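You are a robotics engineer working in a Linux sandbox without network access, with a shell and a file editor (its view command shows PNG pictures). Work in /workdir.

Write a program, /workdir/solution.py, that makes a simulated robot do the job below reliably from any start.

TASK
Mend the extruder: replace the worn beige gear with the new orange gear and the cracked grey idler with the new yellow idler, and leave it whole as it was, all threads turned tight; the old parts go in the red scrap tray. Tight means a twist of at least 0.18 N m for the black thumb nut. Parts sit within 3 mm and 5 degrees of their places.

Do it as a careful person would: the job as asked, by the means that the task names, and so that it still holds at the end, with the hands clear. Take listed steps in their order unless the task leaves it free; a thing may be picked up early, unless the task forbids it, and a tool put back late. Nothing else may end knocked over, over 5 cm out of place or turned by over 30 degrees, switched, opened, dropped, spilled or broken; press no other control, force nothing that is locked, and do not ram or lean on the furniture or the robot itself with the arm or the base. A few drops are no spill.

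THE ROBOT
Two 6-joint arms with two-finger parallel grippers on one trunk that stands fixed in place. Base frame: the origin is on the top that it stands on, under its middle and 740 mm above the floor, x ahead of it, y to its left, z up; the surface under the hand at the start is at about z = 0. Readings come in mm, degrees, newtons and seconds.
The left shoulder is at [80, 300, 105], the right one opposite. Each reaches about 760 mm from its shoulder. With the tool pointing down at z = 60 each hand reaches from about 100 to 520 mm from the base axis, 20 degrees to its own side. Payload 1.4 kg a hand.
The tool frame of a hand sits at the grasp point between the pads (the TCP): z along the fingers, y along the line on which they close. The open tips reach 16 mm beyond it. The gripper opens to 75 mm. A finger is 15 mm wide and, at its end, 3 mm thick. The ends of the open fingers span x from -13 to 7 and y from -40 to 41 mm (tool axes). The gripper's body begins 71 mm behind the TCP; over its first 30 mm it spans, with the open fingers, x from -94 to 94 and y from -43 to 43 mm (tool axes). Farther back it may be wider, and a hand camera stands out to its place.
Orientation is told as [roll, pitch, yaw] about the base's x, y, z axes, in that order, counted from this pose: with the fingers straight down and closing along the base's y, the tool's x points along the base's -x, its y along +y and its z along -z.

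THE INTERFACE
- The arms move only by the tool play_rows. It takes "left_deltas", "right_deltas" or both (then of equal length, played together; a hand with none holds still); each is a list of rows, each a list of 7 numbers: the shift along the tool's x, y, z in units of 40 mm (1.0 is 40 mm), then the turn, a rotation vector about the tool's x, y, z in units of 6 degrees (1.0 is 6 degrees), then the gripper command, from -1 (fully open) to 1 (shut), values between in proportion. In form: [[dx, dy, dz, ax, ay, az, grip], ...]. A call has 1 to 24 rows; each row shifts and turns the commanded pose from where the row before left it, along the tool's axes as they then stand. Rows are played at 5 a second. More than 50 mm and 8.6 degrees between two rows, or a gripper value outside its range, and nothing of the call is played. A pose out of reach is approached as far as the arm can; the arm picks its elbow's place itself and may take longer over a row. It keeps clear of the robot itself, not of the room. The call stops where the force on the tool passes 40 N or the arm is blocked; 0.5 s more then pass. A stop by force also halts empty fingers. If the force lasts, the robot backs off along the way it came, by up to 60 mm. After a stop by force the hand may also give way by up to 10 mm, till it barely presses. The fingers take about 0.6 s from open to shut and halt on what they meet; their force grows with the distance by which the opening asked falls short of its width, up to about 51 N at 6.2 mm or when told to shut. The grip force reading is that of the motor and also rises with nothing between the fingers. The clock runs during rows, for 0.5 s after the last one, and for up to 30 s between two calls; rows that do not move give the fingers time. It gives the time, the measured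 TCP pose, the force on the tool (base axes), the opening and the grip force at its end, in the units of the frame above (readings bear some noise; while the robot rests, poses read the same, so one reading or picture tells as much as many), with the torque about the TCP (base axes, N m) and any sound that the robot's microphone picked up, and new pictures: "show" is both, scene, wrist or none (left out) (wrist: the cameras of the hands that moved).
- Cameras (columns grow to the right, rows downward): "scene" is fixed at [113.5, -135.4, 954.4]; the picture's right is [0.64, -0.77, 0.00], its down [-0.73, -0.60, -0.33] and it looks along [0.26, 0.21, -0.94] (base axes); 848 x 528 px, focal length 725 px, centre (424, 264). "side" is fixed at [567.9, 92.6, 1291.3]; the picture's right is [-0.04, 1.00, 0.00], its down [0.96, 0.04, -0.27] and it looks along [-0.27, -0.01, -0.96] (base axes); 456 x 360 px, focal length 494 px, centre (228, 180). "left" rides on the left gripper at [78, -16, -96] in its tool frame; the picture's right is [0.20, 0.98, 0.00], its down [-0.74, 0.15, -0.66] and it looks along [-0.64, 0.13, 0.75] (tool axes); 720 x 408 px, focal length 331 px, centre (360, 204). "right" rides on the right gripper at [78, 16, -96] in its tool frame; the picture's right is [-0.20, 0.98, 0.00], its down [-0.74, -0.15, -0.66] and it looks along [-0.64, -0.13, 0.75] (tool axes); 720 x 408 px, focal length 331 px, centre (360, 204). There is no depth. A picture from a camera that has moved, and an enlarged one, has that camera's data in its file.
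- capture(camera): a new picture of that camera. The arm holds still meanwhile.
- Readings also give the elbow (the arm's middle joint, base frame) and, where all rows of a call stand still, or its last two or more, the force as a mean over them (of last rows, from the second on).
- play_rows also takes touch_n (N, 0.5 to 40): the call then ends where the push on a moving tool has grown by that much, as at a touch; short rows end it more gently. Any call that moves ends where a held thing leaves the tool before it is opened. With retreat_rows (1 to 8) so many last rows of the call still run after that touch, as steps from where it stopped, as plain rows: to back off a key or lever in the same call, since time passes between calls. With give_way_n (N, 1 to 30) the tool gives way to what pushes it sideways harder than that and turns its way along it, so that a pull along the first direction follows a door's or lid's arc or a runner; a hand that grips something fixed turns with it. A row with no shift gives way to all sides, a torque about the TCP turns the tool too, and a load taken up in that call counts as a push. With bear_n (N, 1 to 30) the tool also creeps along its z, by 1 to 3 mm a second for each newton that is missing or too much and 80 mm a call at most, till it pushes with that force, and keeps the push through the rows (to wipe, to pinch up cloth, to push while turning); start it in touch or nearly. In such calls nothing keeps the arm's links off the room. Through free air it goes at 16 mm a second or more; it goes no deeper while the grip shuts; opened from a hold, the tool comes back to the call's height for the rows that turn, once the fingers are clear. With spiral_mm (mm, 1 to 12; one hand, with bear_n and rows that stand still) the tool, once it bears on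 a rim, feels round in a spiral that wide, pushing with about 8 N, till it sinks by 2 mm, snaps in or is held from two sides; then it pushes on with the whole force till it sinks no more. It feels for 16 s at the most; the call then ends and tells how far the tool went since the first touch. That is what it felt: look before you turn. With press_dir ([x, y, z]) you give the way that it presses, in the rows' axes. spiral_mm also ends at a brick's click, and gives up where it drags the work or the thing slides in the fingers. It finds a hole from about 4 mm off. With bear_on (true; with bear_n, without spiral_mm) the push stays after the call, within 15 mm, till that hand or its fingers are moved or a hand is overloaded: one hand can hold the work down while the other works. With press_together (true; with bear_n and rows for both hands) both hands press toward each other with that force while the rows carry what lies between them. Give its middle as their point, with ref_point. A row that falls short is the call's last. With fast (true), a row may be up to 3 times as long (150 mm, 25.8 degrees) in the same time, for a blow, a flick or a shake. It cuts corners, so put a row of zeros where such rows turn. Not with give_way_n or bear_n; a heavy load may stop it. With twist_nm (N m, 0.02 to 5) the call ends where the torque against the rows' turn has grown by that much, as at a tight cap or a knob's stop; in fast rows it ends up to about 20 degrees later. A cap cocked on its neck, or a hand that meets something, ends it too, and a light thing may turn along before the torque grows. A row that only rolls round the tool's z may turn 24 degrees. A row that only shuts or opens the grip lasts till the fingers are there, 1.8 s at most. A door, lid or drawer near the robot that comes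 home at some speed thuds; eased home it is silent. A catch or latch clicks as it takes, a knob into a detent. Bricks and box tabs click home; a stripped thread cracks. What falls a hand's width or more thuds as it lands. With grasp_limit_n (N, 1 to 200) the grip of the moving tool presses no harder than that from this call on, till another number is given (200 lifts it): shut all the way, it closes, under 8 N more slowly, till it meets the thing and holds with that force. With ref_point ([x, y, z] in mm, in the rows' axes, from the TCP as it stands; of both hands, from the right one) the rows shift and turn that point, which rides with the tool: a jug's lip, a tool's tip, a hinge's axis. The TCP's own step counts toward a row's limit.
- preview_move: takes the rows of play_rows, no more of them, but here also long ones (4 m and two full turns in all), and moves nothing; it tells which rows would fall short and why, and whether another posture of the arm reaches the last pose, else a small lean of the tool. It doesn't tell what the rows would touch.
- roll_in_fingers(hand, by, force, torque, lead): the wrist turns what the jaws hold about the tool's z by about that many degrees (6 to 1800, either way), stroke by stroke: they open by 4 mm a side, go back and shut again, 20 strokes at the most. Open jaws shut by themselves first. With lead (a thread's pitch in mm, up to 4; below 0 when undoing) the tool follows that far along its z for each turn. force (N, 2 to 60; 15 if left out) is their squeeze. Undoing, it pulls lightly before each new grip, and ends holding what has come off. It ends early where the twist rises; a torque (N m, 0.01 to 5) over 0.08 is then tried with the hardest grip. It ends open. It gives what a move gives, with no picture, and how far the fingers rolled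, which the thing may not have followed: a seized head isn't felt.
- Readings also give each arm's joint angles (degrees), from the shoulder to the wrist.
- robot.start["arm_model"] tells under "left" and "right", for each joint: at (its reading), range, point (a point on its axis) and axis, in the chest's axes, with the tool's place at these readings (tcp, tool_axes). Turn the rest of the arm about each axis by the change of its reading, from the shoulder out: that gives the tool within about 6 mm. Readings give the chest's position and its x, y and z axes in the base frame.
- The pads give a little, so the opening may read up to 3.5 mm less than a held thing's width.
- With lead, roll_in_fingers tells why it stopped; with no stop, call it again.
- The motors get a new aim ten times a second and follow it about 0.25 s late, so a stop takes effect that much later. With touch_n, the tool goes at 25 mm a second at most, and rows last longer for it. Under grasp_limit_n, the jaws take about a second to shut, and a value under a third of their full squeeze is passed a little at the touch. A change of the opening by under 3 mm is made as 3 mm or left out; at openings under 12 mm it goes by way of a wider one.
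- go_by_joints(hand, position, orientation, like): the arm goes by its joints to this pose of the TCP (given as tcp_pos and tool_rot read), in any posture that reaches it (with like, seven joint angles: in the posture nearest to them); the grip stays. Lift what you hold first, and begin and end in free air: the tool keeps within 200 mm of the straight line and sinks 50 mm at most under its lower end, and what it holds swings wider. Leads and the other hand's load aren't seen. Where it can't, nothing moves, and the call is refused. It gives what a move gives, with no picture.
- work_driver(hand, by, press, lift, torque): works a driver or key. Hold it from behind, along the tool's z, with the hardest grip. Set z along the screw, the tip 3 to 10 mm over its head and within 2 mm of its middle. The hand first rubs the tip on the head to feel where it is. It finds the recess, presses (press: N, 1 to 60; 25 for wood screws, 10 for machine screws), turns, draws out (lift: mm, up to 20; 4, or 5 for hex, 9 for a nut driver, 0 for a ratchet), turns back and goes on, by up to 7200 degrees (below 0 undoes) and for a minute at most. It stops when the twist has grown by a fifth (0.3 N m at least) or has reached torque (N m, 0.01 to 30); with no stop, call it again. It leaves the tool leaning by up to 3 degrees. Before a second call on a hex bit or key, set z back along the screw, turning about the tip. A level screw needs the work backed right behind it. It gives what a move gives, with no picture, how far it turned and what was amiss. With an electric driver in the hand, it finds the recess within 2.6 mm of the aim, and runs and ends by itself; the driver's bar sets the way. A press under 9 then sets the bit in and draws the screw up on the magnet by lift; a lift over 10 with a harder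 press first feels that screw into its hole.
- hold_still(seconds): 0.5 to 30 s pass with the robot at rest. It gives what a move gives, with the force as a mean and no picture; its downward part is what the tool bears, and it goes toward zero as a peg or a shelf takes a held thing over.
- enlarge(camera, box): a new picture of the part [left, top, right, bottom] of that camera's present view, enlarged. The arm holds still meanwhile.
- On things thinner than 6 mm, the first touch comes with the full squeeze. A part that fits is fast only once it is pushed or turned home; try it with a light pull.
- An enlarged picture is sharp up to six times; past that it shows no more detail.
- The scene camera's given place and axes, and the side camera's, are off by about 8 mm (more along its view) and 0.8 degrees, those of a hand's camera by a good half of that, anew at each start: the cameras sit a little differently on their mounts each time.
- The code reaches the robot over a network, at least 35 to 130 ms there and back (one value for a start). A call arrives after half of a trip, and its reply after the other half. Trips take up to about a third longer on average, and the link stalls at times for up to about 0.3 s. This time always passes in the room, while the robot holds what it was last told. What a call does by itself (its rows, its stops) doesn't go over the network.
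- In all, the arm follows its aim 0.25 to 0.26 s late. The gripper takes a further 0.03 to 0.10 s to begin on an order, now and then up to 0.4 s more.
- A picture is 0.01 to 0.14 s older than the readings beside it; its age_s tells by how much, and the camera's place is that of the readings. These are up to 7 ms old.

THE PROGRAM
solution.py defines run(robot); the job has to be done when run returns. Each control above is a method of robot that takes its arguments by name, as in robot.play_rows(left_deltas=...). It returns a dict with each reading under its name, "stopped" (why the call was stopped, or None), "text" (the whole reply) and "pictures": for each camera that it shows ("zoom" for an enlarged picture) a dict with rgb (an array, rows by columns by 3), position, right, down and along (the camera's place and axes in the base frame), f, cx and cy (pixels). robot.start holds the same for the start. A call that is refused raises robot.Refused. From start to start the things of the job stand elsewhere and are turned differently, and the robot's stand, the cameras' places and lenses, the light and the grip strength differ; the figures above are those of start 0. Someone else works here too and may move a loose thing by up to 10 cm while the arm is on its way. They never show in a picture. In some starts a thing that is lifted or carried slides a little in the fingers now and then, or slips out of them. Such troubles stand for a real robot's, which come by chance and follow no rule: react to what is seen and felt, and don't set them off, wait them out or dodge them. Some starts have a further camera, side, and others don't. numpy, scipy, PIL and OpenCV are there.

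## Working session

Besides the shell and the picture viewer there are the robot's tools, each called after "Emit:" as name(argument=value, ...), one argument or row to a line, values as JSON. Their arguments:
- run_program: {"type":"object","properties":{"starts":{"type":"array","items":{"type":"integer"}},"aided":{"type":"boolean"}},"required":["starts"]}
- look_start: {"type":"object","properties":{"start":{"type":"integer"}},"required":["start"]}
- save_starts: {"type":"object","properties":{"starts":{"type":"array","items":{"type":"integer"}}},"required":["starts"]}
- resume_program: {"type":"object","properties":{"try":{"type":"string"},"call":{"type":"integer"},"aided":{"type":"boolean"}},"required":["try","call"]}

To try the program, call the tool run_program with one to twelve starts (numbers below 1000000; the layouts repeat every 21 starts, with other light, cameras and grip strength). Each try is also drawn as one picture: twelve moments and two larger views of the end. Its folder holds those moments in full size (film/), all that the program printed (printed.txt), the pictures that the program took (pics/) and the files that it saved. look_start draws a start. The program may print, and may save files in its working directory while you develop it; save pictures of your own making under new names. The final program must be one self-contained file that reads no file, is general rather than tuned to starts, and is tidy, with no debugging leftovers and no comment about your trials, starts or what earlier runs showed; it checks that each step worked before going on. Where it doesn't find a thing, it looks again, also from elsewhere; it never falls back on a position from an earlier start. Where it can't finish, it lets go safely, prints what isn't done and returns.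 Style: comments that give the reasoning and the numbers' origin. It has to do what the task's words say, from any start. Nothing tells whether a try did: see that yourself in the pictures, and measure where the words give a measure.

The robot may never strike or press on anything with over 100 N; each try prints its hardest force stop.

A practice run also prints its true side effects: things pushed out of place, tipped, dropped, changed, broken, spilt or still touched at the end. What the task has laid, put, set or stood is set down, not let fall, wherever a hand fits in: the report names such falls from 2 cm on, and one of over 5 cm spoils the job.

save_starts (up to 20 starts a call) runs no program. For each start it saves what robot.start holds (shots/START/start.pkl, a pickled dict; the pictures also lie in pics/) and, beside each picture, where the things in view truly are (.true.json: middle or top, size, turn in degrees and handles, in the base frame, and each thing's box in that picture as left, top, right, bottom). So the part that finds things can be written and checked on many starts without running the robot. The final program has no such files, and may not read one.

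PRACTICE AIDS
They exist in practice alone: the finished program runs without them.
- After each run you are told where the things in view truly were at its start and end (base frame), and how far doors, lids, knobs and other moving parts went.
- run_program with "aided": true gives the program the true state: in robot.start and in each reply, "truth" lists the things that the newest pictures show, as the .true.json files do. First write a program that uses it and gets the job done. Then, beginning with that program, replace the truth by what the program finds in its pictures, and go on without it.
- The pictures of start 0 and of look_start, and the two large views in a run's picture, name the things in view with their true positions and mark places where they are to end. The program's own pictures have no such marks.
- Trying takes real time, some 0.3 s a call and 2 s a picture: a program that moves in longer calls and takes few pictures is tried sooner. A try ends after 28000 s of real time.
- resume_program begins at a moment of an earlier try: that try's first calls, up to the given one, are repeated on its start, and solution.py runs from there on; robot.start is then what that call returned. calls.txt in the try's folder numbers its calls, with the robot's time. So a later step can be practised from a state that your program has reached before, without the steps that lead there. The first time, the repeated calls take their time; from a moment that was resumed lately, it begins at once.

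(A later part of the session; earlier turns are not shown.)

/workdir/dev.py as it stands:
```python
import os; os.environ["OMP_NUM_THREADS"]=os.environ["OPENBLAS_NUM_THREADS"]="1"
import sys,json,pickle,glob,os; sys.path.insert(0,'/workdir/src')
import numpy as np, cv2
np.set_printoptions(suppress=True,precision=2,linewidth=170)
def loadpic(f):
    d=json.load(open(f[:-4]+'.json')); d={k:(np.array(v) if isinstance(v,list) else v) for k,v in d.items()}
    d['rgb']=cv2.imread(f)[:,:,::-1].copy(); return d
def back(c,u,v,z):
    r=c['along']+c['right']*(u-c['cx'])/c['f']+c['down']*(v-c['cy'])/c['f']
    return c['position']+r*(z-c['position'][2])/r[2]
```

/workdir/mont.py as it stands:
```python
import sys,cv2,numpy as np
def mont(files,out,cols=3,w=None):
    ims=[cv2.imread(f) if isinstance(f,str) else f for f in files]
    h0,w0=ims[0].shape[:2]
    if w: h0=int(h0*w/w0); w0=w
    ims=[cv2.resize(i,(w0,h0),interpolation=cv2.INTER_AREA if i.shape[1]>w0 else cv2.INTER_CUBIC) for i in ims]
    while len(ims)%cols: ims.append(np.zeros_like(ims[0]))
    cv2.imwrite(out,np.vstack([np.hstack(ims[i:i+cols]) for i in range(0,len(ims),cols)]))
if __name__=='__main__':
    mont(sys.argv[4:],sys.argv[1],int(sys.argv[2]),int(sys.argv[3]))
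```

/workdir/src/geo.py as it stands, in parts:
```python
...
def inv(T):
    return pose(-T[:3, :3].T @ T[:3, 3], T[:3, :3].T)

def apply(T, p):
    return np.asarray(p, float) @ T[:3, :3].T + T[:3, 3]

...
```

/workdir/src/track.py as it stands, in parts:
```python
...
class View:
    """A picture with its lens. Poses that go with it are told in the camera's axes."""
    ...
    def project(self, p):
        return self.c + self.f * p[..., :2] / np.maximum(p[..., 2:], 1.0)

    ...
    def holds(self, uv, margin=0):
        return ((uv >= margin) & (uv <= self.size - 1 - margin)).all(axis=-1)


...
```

View /workdir/v/m1.png

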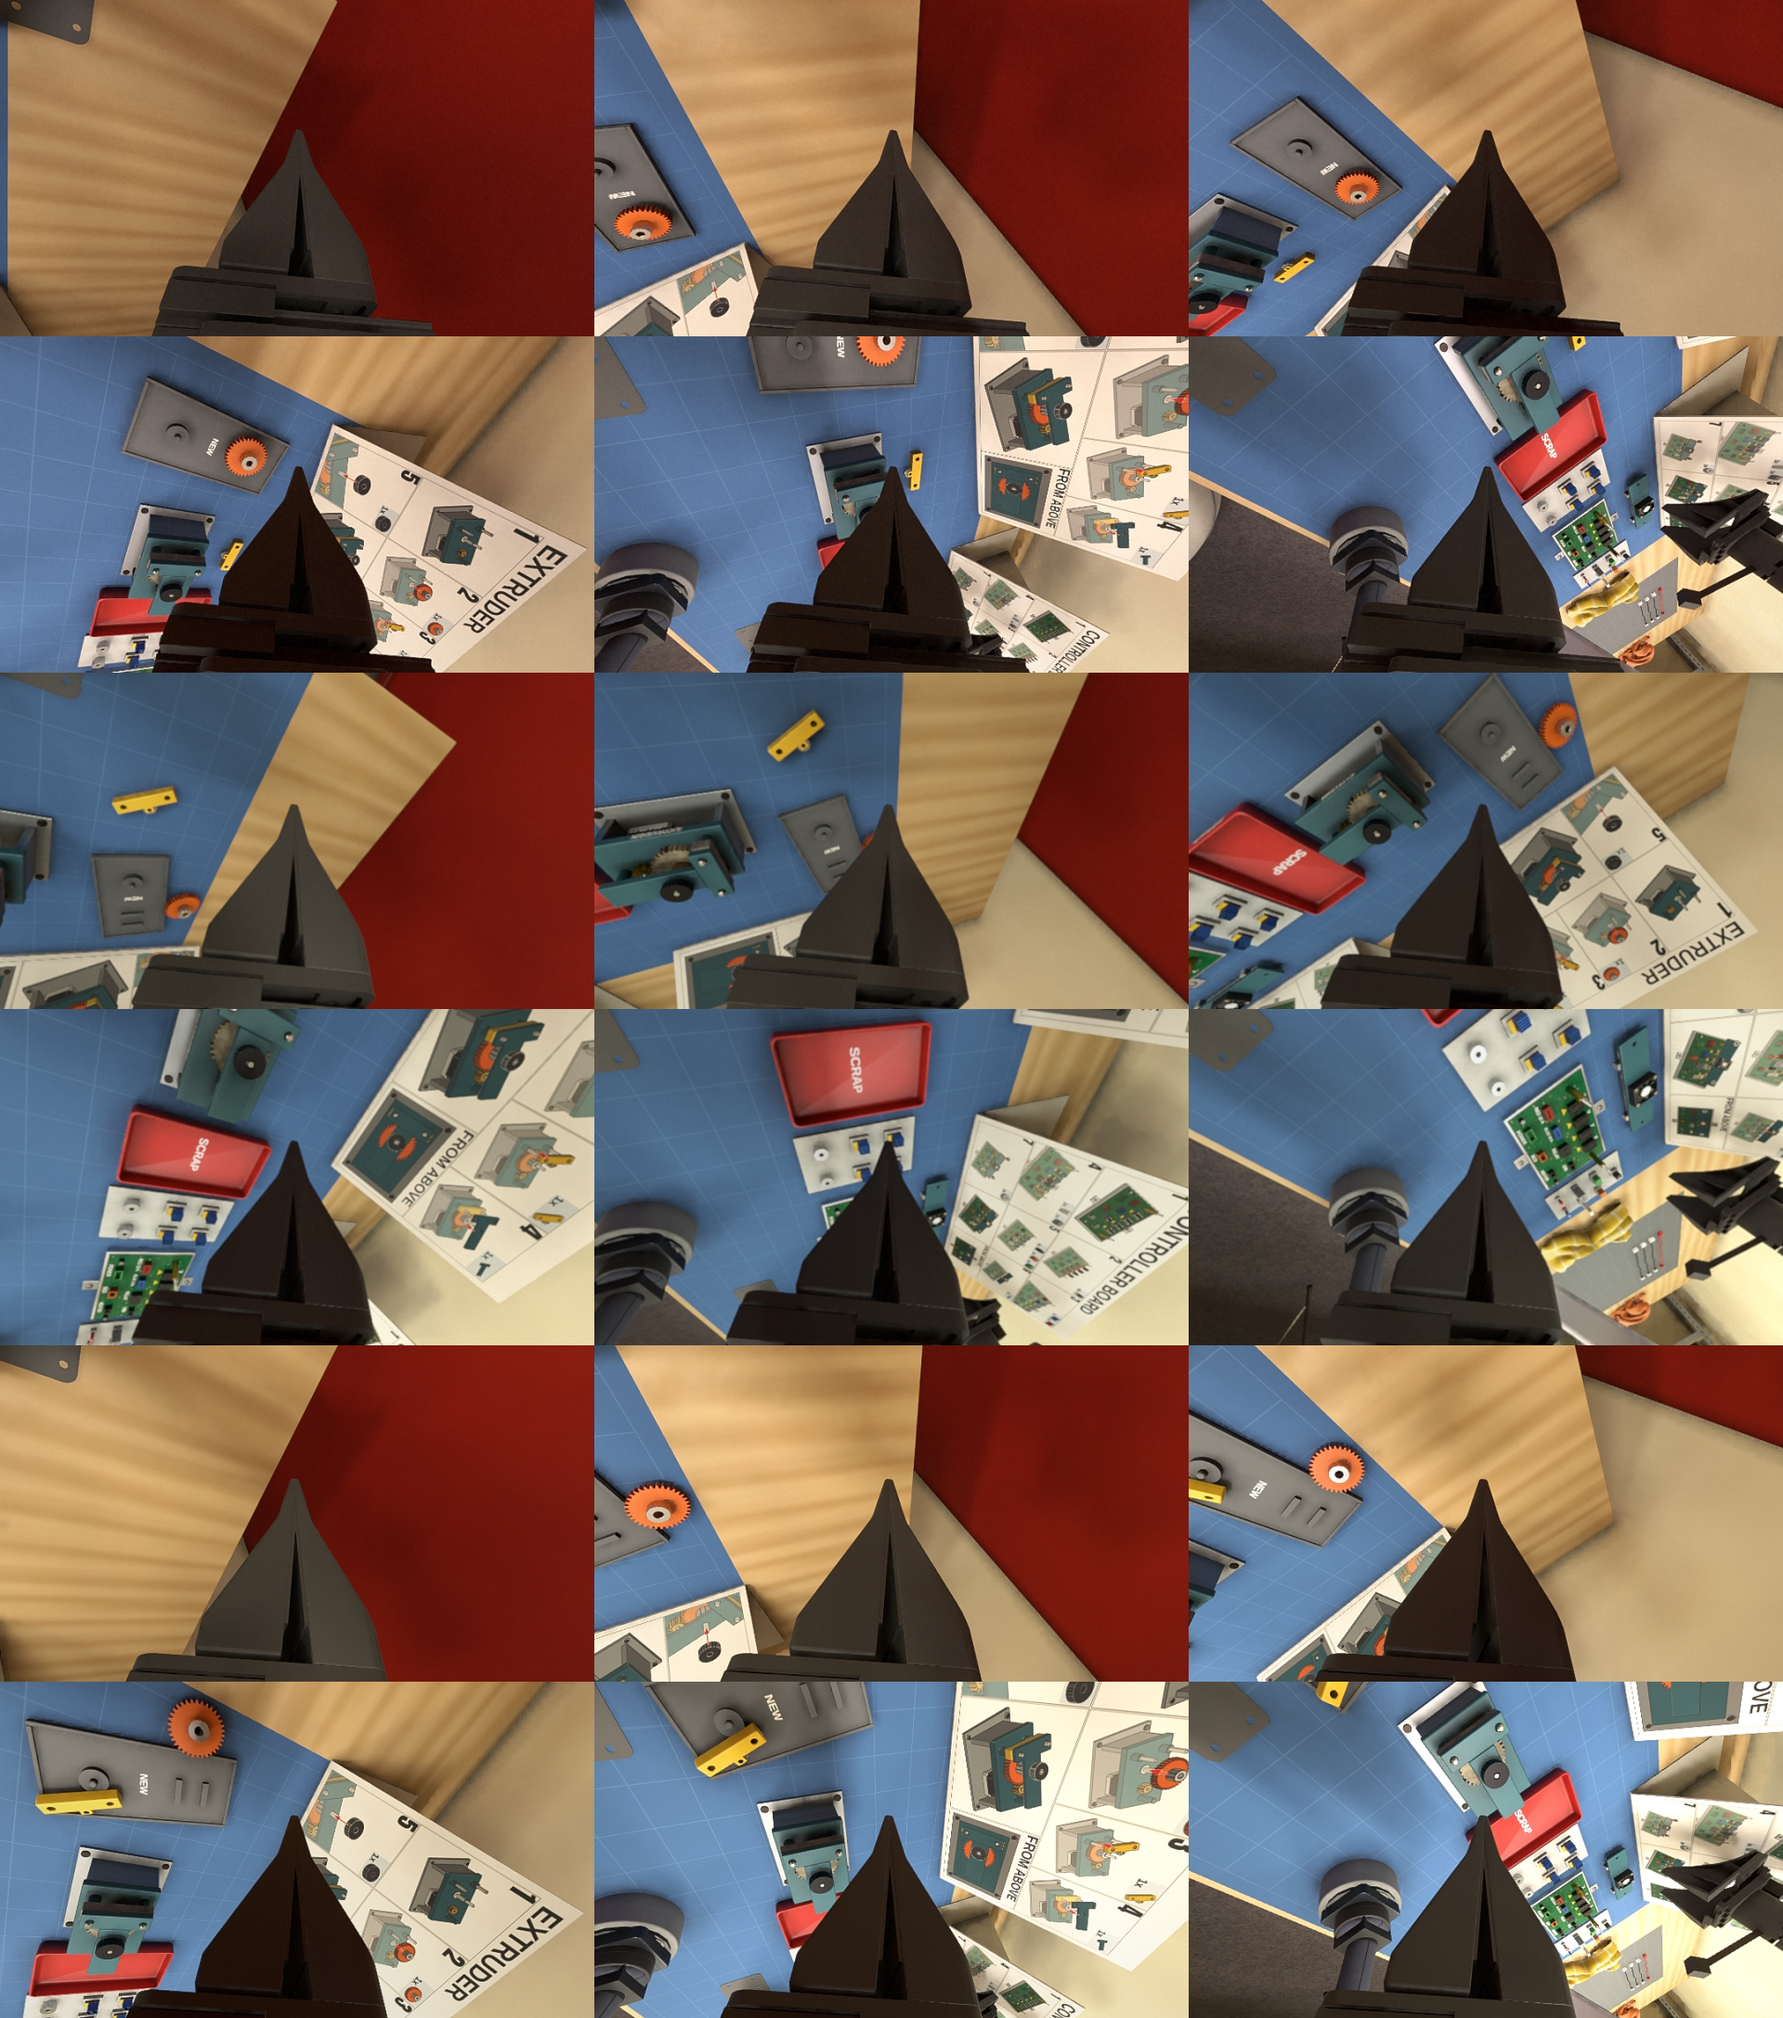

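```bash
cd /workdir && cat > s1.py <<'EOF'
from dev import *
from track import *
def hsv(x): 
    h=cv2.cvtColor(np.ascontiguousarray(x,np.float32),cv2.COLOR_RGB2HSV); return h
REF=np.array([.58,1,1.56])
out={}
for s in range(10):
    st,L=pickle.load(open(f'runs/007_start{s}/log.pkl','rb'))
    mats=[]
    V=[View(r['pictures']['left']) for t,q,r in L]
    for v in V:
        x=cv2.GaussianBlur(v.rgb,(0,0),1); h=hsv(x); m=(h[...,0]>195)&(h[...,0]<235)&(h[...,1]>.35)&(h[...,2]>50)
        mats.append(np.median(x[m],0) if m.mean()>.03 else None)
    M=np.array([m for m in mats if m is not None]); ch=np.median(M/M[:,1:2],0)
    print(s,'mat',ch,'G',M[:,1].astype(int),'r/g',M[:,0]/M[:,1],'b/g',M[:,2]/M[:,1])
    tr={t['name']:t for _,_,r in L for t in r['truth']}
    res={}
    for v,mat in zip(V,mats):
        if mat is None: continue
        x=cv2.GaussianBlur(v.rgb,(0,0),1)*REF/ch/mat[1]; h=hsv(x)
        for name,key,rad,lo,hi,smin in (('orange','orange gear',35,0,32,.4),('yellow','yellow idler',40,34,65,.4),('teal','extruder cover',50,150,200,.15),('red','red scrap tray',60,-25,12,.3),('wood',None,60,15,60,.2)):
            c=np.array(tr[key].get('centre',tr[key].get('top'))) if key else np.array([200,tr['extruder cover']['centre'][1]+400,0])
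            p=apply(inv(v.read),c); uv=v.project(p)
            if not v.holds(uv,20) or p[2]<0: continue
            mk=np.zeros(h.shape[:2],np.uint8); cv2.circle(mk,tuple(uv.astype(int)),int(rad*v.f/p[2]),1,-1)
            H=(h[...,0]+60)%360-60
            mk=cv2.erode((mk&(H>lo)&(H<hi)&(h[...,1]>smin)&(h[...,2]>.3)).astype(np.uint8),np.ones((5,5)))>0
            if mk.sum()>60: res.setdefault(name,[]).append(np.c_[H[mk],h[mk][:,1:]])
    for k,a in res.items():
        a=np.concatenate(a); p=np.percentile(a,[3,50,97],axis=0)
        out.setdefault(k,[]).append(f'{s} h {p[:,0].round()} s {p[:,1]} v {p[:,2]}')
for k in out: print(k); print('\n'.join(out[k]))
EOF
python3 s1.py
```

```text
0 mat [0.77 1.   1.35] G [103 106 114 112 109] r/g [0.77 0.77 0.77 0.77 0.77] b/g [1.36 1.36 1.35 1.35 1.35]
1 mat [0.68 1.   1.39] G [ 78  82  93 104  95 102] r/g [0.67 0.68 0.68 0.68 0.68 0.68] b/g [1.4  1.39 1.4  1.38 1.39 1.38]
2 mat [0.74 1.   1.29] G [101  96 123 128 134 126] r/g [0.74 0.74 0.74 0.75 0.74 0.75] b/g [1.3  1.3  1.29 1.28 1.28 1.27]
3 mat [0.75 1.   1.33] G [ 84  89  91 103  98  89] r/g [0.75 0.75 0.75 0.74 0.74 0.75] b/g [1.33 1.33 1.33 1.34 1.34 1.33]
4 mat [0.72 1.   1.32] G [ 94  90  87 107 102 106] r/g [0.71 0.71 0.72 0.72 0.71 0.72] b/g [1.32 1.33 1.33 1.31 1.31 1.3 ]
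5 mat [0.71 1.   1.32] G [ 89 110 116 118 134 130] r/g [0.7  0.71 0.7  0.71 0.71 0.72] b/g [1.34 1.32 1.33 1.32 1.31 1.3 ]
6 mat [0.75 1.   1.3 ] G [153 161 160 180 191 176] r/g [0.75 0.75 0.76 0.75 0.75 0.76] b/g [1.31 1.31 1.31 1.29 1.29 1.29]
7 mat [0.73 1.   1.35] G [ 85  90 103 109 102 103] r/g [0.73 0.74 0.73 0.73 0.73 0.74] b/g [1.35 1.35 1.37 1.35 1.35 1.35]
8 mat [0.74 1.   1.28] G [122 129 124 140 142] r/g [0.74 0.74 0.74 0.74 0.74] b/g [1.3  1.29 1.28 1.28 1.27]
9 mat [0.75 1.   1.32] G [ 83  90  95 100 100] r/g [0.75 0.75 0.75 0.75 0.75] b/g [1.32 1.32 1.31 1.32 1.31]
orange
0 h [19. 25. 28.] s [0.58 0.67 0.81] v [0.71 1.5  1.82]
1 h [19. 25. 27.] s [0.63 0.73 0.88] v [0.73 1.4  1.7 ]
2 h [23. 27. 28.] s [0.65 0.72 0.83] v [0.78 1.47 1.71]
3 h [22. 24. 26.] s [0.64 0.69 0.75] v [1.06 1.36 1.91]
4 h [23. 27. 28.] s [0.71 0.79 0.83] v [1.14 1.61 1.76]
5 h [21. 24. 26.] s [0.53 0.63 0.82] v [0.83 1.44 1.72]
6 h [24. 27. 30.] s [0.57 0.65 0.7 ] v [1.09 1.21 1.21]
7 h [23. 25. 27.] s [0.68 0.74 0.82] v [0.83 1.38 1.75]
8 h [21. 24. 26.] s [0.44 0.61 0.86] v [0.75 1.26 1.61]
9 h [25. 25. 26.] s [0.69 0.73 0.77] v [1.08 1.43 1.61]
wood
0 h [51. 55. 59.] s [0.26 0.29 0.32] v [1.23 1.33 1.4 ]
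1 h [48. 54. 58.] s [0.27 0.31 0.37] v [1.36 1.57 1.68]
2 h [50. 55. 59.] s [0.27 0.3  0.36] v [1.18 1.29 1.46]
3 h [48. 53. 58.] s [0.26 0.31 0.36] v [1.21 1.32 1.42]
4 h [51. 54. 59.] s [0.26 0.31 0.34] v [1.39 1.47 1.55]
5 h [51. 56. 59.] s [0.26 0.29 0.35] v [1.3  1.47 1.62]
6 h [56. 58. 59.] s [0.27 0.28 0.29] v [1.15 1.17 1.22]
7 h [48. 54. 58.] s [0.27 0.31 0.37] v [1.19 1.4  1.59]
8 h [51. 57. 59.] s [0.24 0.27 0.32] v [1.12 1.27 1.4 ]
9 h [48. 52. 58.] s [0.27 0.32 0.37] v [1.29 1.39 1.5 ]
yellow
0 h [53. 62. 64.] s [0.54 0.65 0.74] v [0.83 1.68 1.81]
1 h [54. 59. 60.] s [0.56 0.65 0.79] v [0.8  1.61 1.79]
2 h [59. 61. 63.] s [0.51 0.55 0.58] v [1.09 1.44 1.49]
3 h [50. 58. 59.] s [0.64 0.75 0.87] v [0.94 1.67 1.83]
4 h [52. 58. 63.] s [0.58 0.67 0.86] v [0.85 1.78 1.99]
7 h [55. 59. 61.] s [0.58 0.68 0.78] v [0.91 1.61 1.97]
8 h [49. 55. 63.] s [0.6  0.76 0.84] v [0.7  1.04 1.44]
9 h [37. 63. 65.] s [0.51 0.54 0.98] v [0.34 1.78 2.08]
teal
0 h [193. 198. 199.] s [0.32 0.5  0.55] v [0.73 1.21 1.4 ]
1 h [195. 198. 199.] s [0.32 0.5  0.55] v [0.66 1.15 1.33]
2 h [195. 198. 199.] s [0.3  0.53 0.56] v [0.61 1.21 1.4 ]
3 h [192. 197. 199.] s [0.41 0.5  0.57] v [0.54 0.94 1.34]
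4 h [192. 197. 199.] s [0.42 0.49 0.57] v [0.59 0.87 1.36]
5 h [193. 199. 200.] s [0.23 0.54 0.56] v [0.59 1.22 1.36]
6 h [195. 199. 200.] s [0.43 0.5  0.56] v [0.59 0.92 1.41]
7 h [195. 198. 199.] s [0.32 0.52 0.56] v [0.69 1.15 1.35]
8 h [192. 199. 200.] s [0.26 0.53 0.57] v [0.45 1.22 1.36]
9 h [194. 197. 199.] s [0.36 0.54 0.55] v [0.58 1.14 1.34]
red
0 h [-6. -3.  3.] s [0.44 0.53 0.86] v [0.64 1.48 1.67]
1 h [-9. -1.  2.] s [0.42 0.58 0.87] v [0.59 1.4  1.54]
2 h [-9. -1.  3.] s [0.38 0.56 0.86] v [0.63 1.44 1.56]
3 h [-10.  -4.   2.] s [0.34 0.47 0.88] v [0.68 1.51 1.8 ]
4 h [-9. -2.  3.] s [0.37 0.53 0.89] v [0.66 1.46 1.78]
5 h [-10.  -3.   3.] s [0.4  0.55 0.84] v [0.65 1.49 1.6 ]
6 h [-9. -5.  2.] s [0.32 0.41 0.82] v [0.64 1.08 1.22]
7 h [-8. -2.  2.] s [0.42 0.57 0.84] v [0.64 1.5  1.67]
8 h [-12.  -5.   1.] s [0.36 0.5  0.81] v [0.66 1.4  1.43]
9 h [-6. -2.  3.] s [0.46 0.54 0.9 ] v [0.58 1.35 1.53]
```

```bash
cd /workdir && sed -i 's/REF=np.array(\[.58,1,1.56\])/REF=np.array([.74,1,1.32])/; s/    print(s,.mat.*$/    pass/; s/35,0,32,.4/35,5,31,.4/; s/40,34,65,.4/40,36,65,.55/; s/50,150,200,.15/50,120,200,.12/; s/60,15,60,.2/60,15,60,.15/' s1.py && python3 s1.py && cat > s2.py <<'EOF'
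from dev import *
from track import *
from mont import mont
ims=[]
for s in (1,6,8):
    st,L=pickle.load(open(f'runs/007_start{s}/log.pkl','rb'))
    ims+=[r['pictures']['left']['rgb'][:,:,::-1].copy() for t,q,r in L[1:4]]
mont(ims,'v/m1.png',3,600)
EOF
python3 s2.py
```

```text
orange
0 h [14. 20. 22.] s [0.7  0.78 0.88] v [0.72 1.87 2.31]
1 h [14. 20. 23.] s [0.6  0.81 0.92] v [0.34 1.45 2.16]
2 h [17. 21. 22.] s [0.68 0.8  0.88] v [1.02 1.86 2.18]
3 h [17. 19. 20.] s [0.74 0.79 0.84] v [1.29 1.72 2.43]
4 h [17. 21. 22.] s [0.7  0.86 0.89] v [1.34 2.03 2.25]
5 h [16. 19. 21.] s [0.68 0.75 0.88] v [0.98 1.83 2.19]
6 h [19. 22. 28.] s [0.6  0.74 0.8 ] v [1.32 1.54 1.63]
7 h [17. 20. 21.] s [0.73 0.83 0.88] v [0.98 1.74 2.23]
8 h [17. 19. 21.] s [0.62 0.74 0.9 ] v [0.92 1.62 2.05]
9 h [19. 20. 23.] s [0.71 0.82 0.86] v [1.17 1.76 2.05]
wood
0 h [33. 35. 36.] s [0.46 0.5  0.54] v [1.62 1.85 2.03]
1 h [32. 34. 35.] s [0.49 0.53 0.58] v [1.74 2.03 2.23]
2 h [33. 35. 36.] s [0.47 0.51 0.57] v [1.53 1.84 2.02]
3 h [30. 33. 37.] s [0.23 0.53 0.57] v [0.57 1.67 1.85]
4 h [31. 34. 35.] s [0.23 0.52 0.56] v [0.69 1.86 2.02]
5 h [33. 34. 35.] s [0.48 0.52 0.57] v [1.67 1.96 2.2 ]
6 h [33. 36. 45.] s [0.18 0.46 0.52] v [0.58 1.55 1.63]
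7 h [32. 34. 36.] s [0.48 0.53 0.58] v [1.54 1.92 2.16]
8 h [32. 34. 34.] s [0.44 0.49 0.54] v [1.46 1.76 1.93]
9 h [32. 33. 35.] s [0.51 0.54 0.58] v [1.65 1.79 1.97]
yellow
0 h [40. 45. 46.] s [0.66 0.74 0.81] v [1.09 2.04 2.27]
1 h [41. 42. 43.] s [0.71 0.77 0.85] v [1.17 2.06 2.29]
2 h [41. 42. 43.] s [0.66 0.7  0.72] v [1.59 1.83 1.88]
3 h [41. 43. 43.] s [0.76 0.83 0.91] v [1.41 2.17 2.34]
4 h [40. 42. 44.] s [0.71 0.78 0.88] v [1.23 2.27 2.49]
5 h [42. 47. 49.] s [0.56 0.59 0.66] v [1.77 1.98 2.1 ]
6 h [45. 62. 62.] s [0.56 0.57 0.82] v [0.83 1.41 1.66]
7 h [41. 43. 43.] s [0.72 0.79 0.85] v [1.15 2.04 2.51]
8 h [38. 43. 51.] s [0.57 0.77 0.89] v [0.93 1.65 1.94]
9 h [42. 43. 44.] s [0.65 0.67 0.75] v [1.55 2.5  2.56]
teal
0 h [176. 181. 183.] s [0.19 0.26 0.32] v [0.68 1.04 1.18]
1 h [172. 179. 183.] s [0.19 0.26 0.32] v [0.67 1.   1.14]
2 h [176. 182. 185.] s [0.19 0.29 0.34] v [0.6  1.03 1.18]
3 h [166. 178. 185.] s [0.18 0.27 0.35] v [0.49 0.83 1.13]
4 h [166. 175. 183.] s [0.19 0.26 0.34] v [0.54 0.77 1.16]
5 h [179. 184. 186.] s [0.2  0.29 0.34] v [0.6  1.02 1.15]
6 h [172. 181. 187.] s [0.17 0.26 0.35] v [0.54 0.79 1.19]
7 h [174. 181. 184.] s [0.18 0.27 0.33] v [0.67 0.99 1.15]
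8 h [183. 185. 187.] s [0.16 0.24 0.31] v [0.79 1.11 1.27]
9 h [177. 181. 184.] s [0.22 0.3  0.33] v [0.52 0.97 1.13]
red
0 h [-0.  4.  4.] s [0.6  0.68 0.9 ] v [0.77 1.88 2.13]
1 h [-3.  4.  4.] s [0.58 0.72 0.91] v [0.63 1.78 1.96]
2 h [3. 4. 5.] s [0.55 0.7  0.91] v [0.81 1.83 1.99]
3 h [1. 4. 6.] s [0.52 0.63 0.92] v [0.84 1.93 2.3 ]
4 h [2. 4. 5.] s [0.54 0.67 0.93] v [0.82 1.86 2.27]
5 h [2. 3. 4.] s [0.56 0.68 0.89] v [0.82 1.9  2.04]
6 h [ 1.  6. 10.] s [0.33 0.55 0.87] v [0.78 1.37 1.56]
7 h [-3.  3.  4.] s [0.58 0.7  0.89] v [0.7  1.91 2.13]
8 h [-5.  4.  4.] s [0.53 0.65 0.87] v [0.68 1.79 1.82]
9 h [2. 4. 4.] s [0.61 0.68 0.93] v [0.74 1.72 1.95]
```

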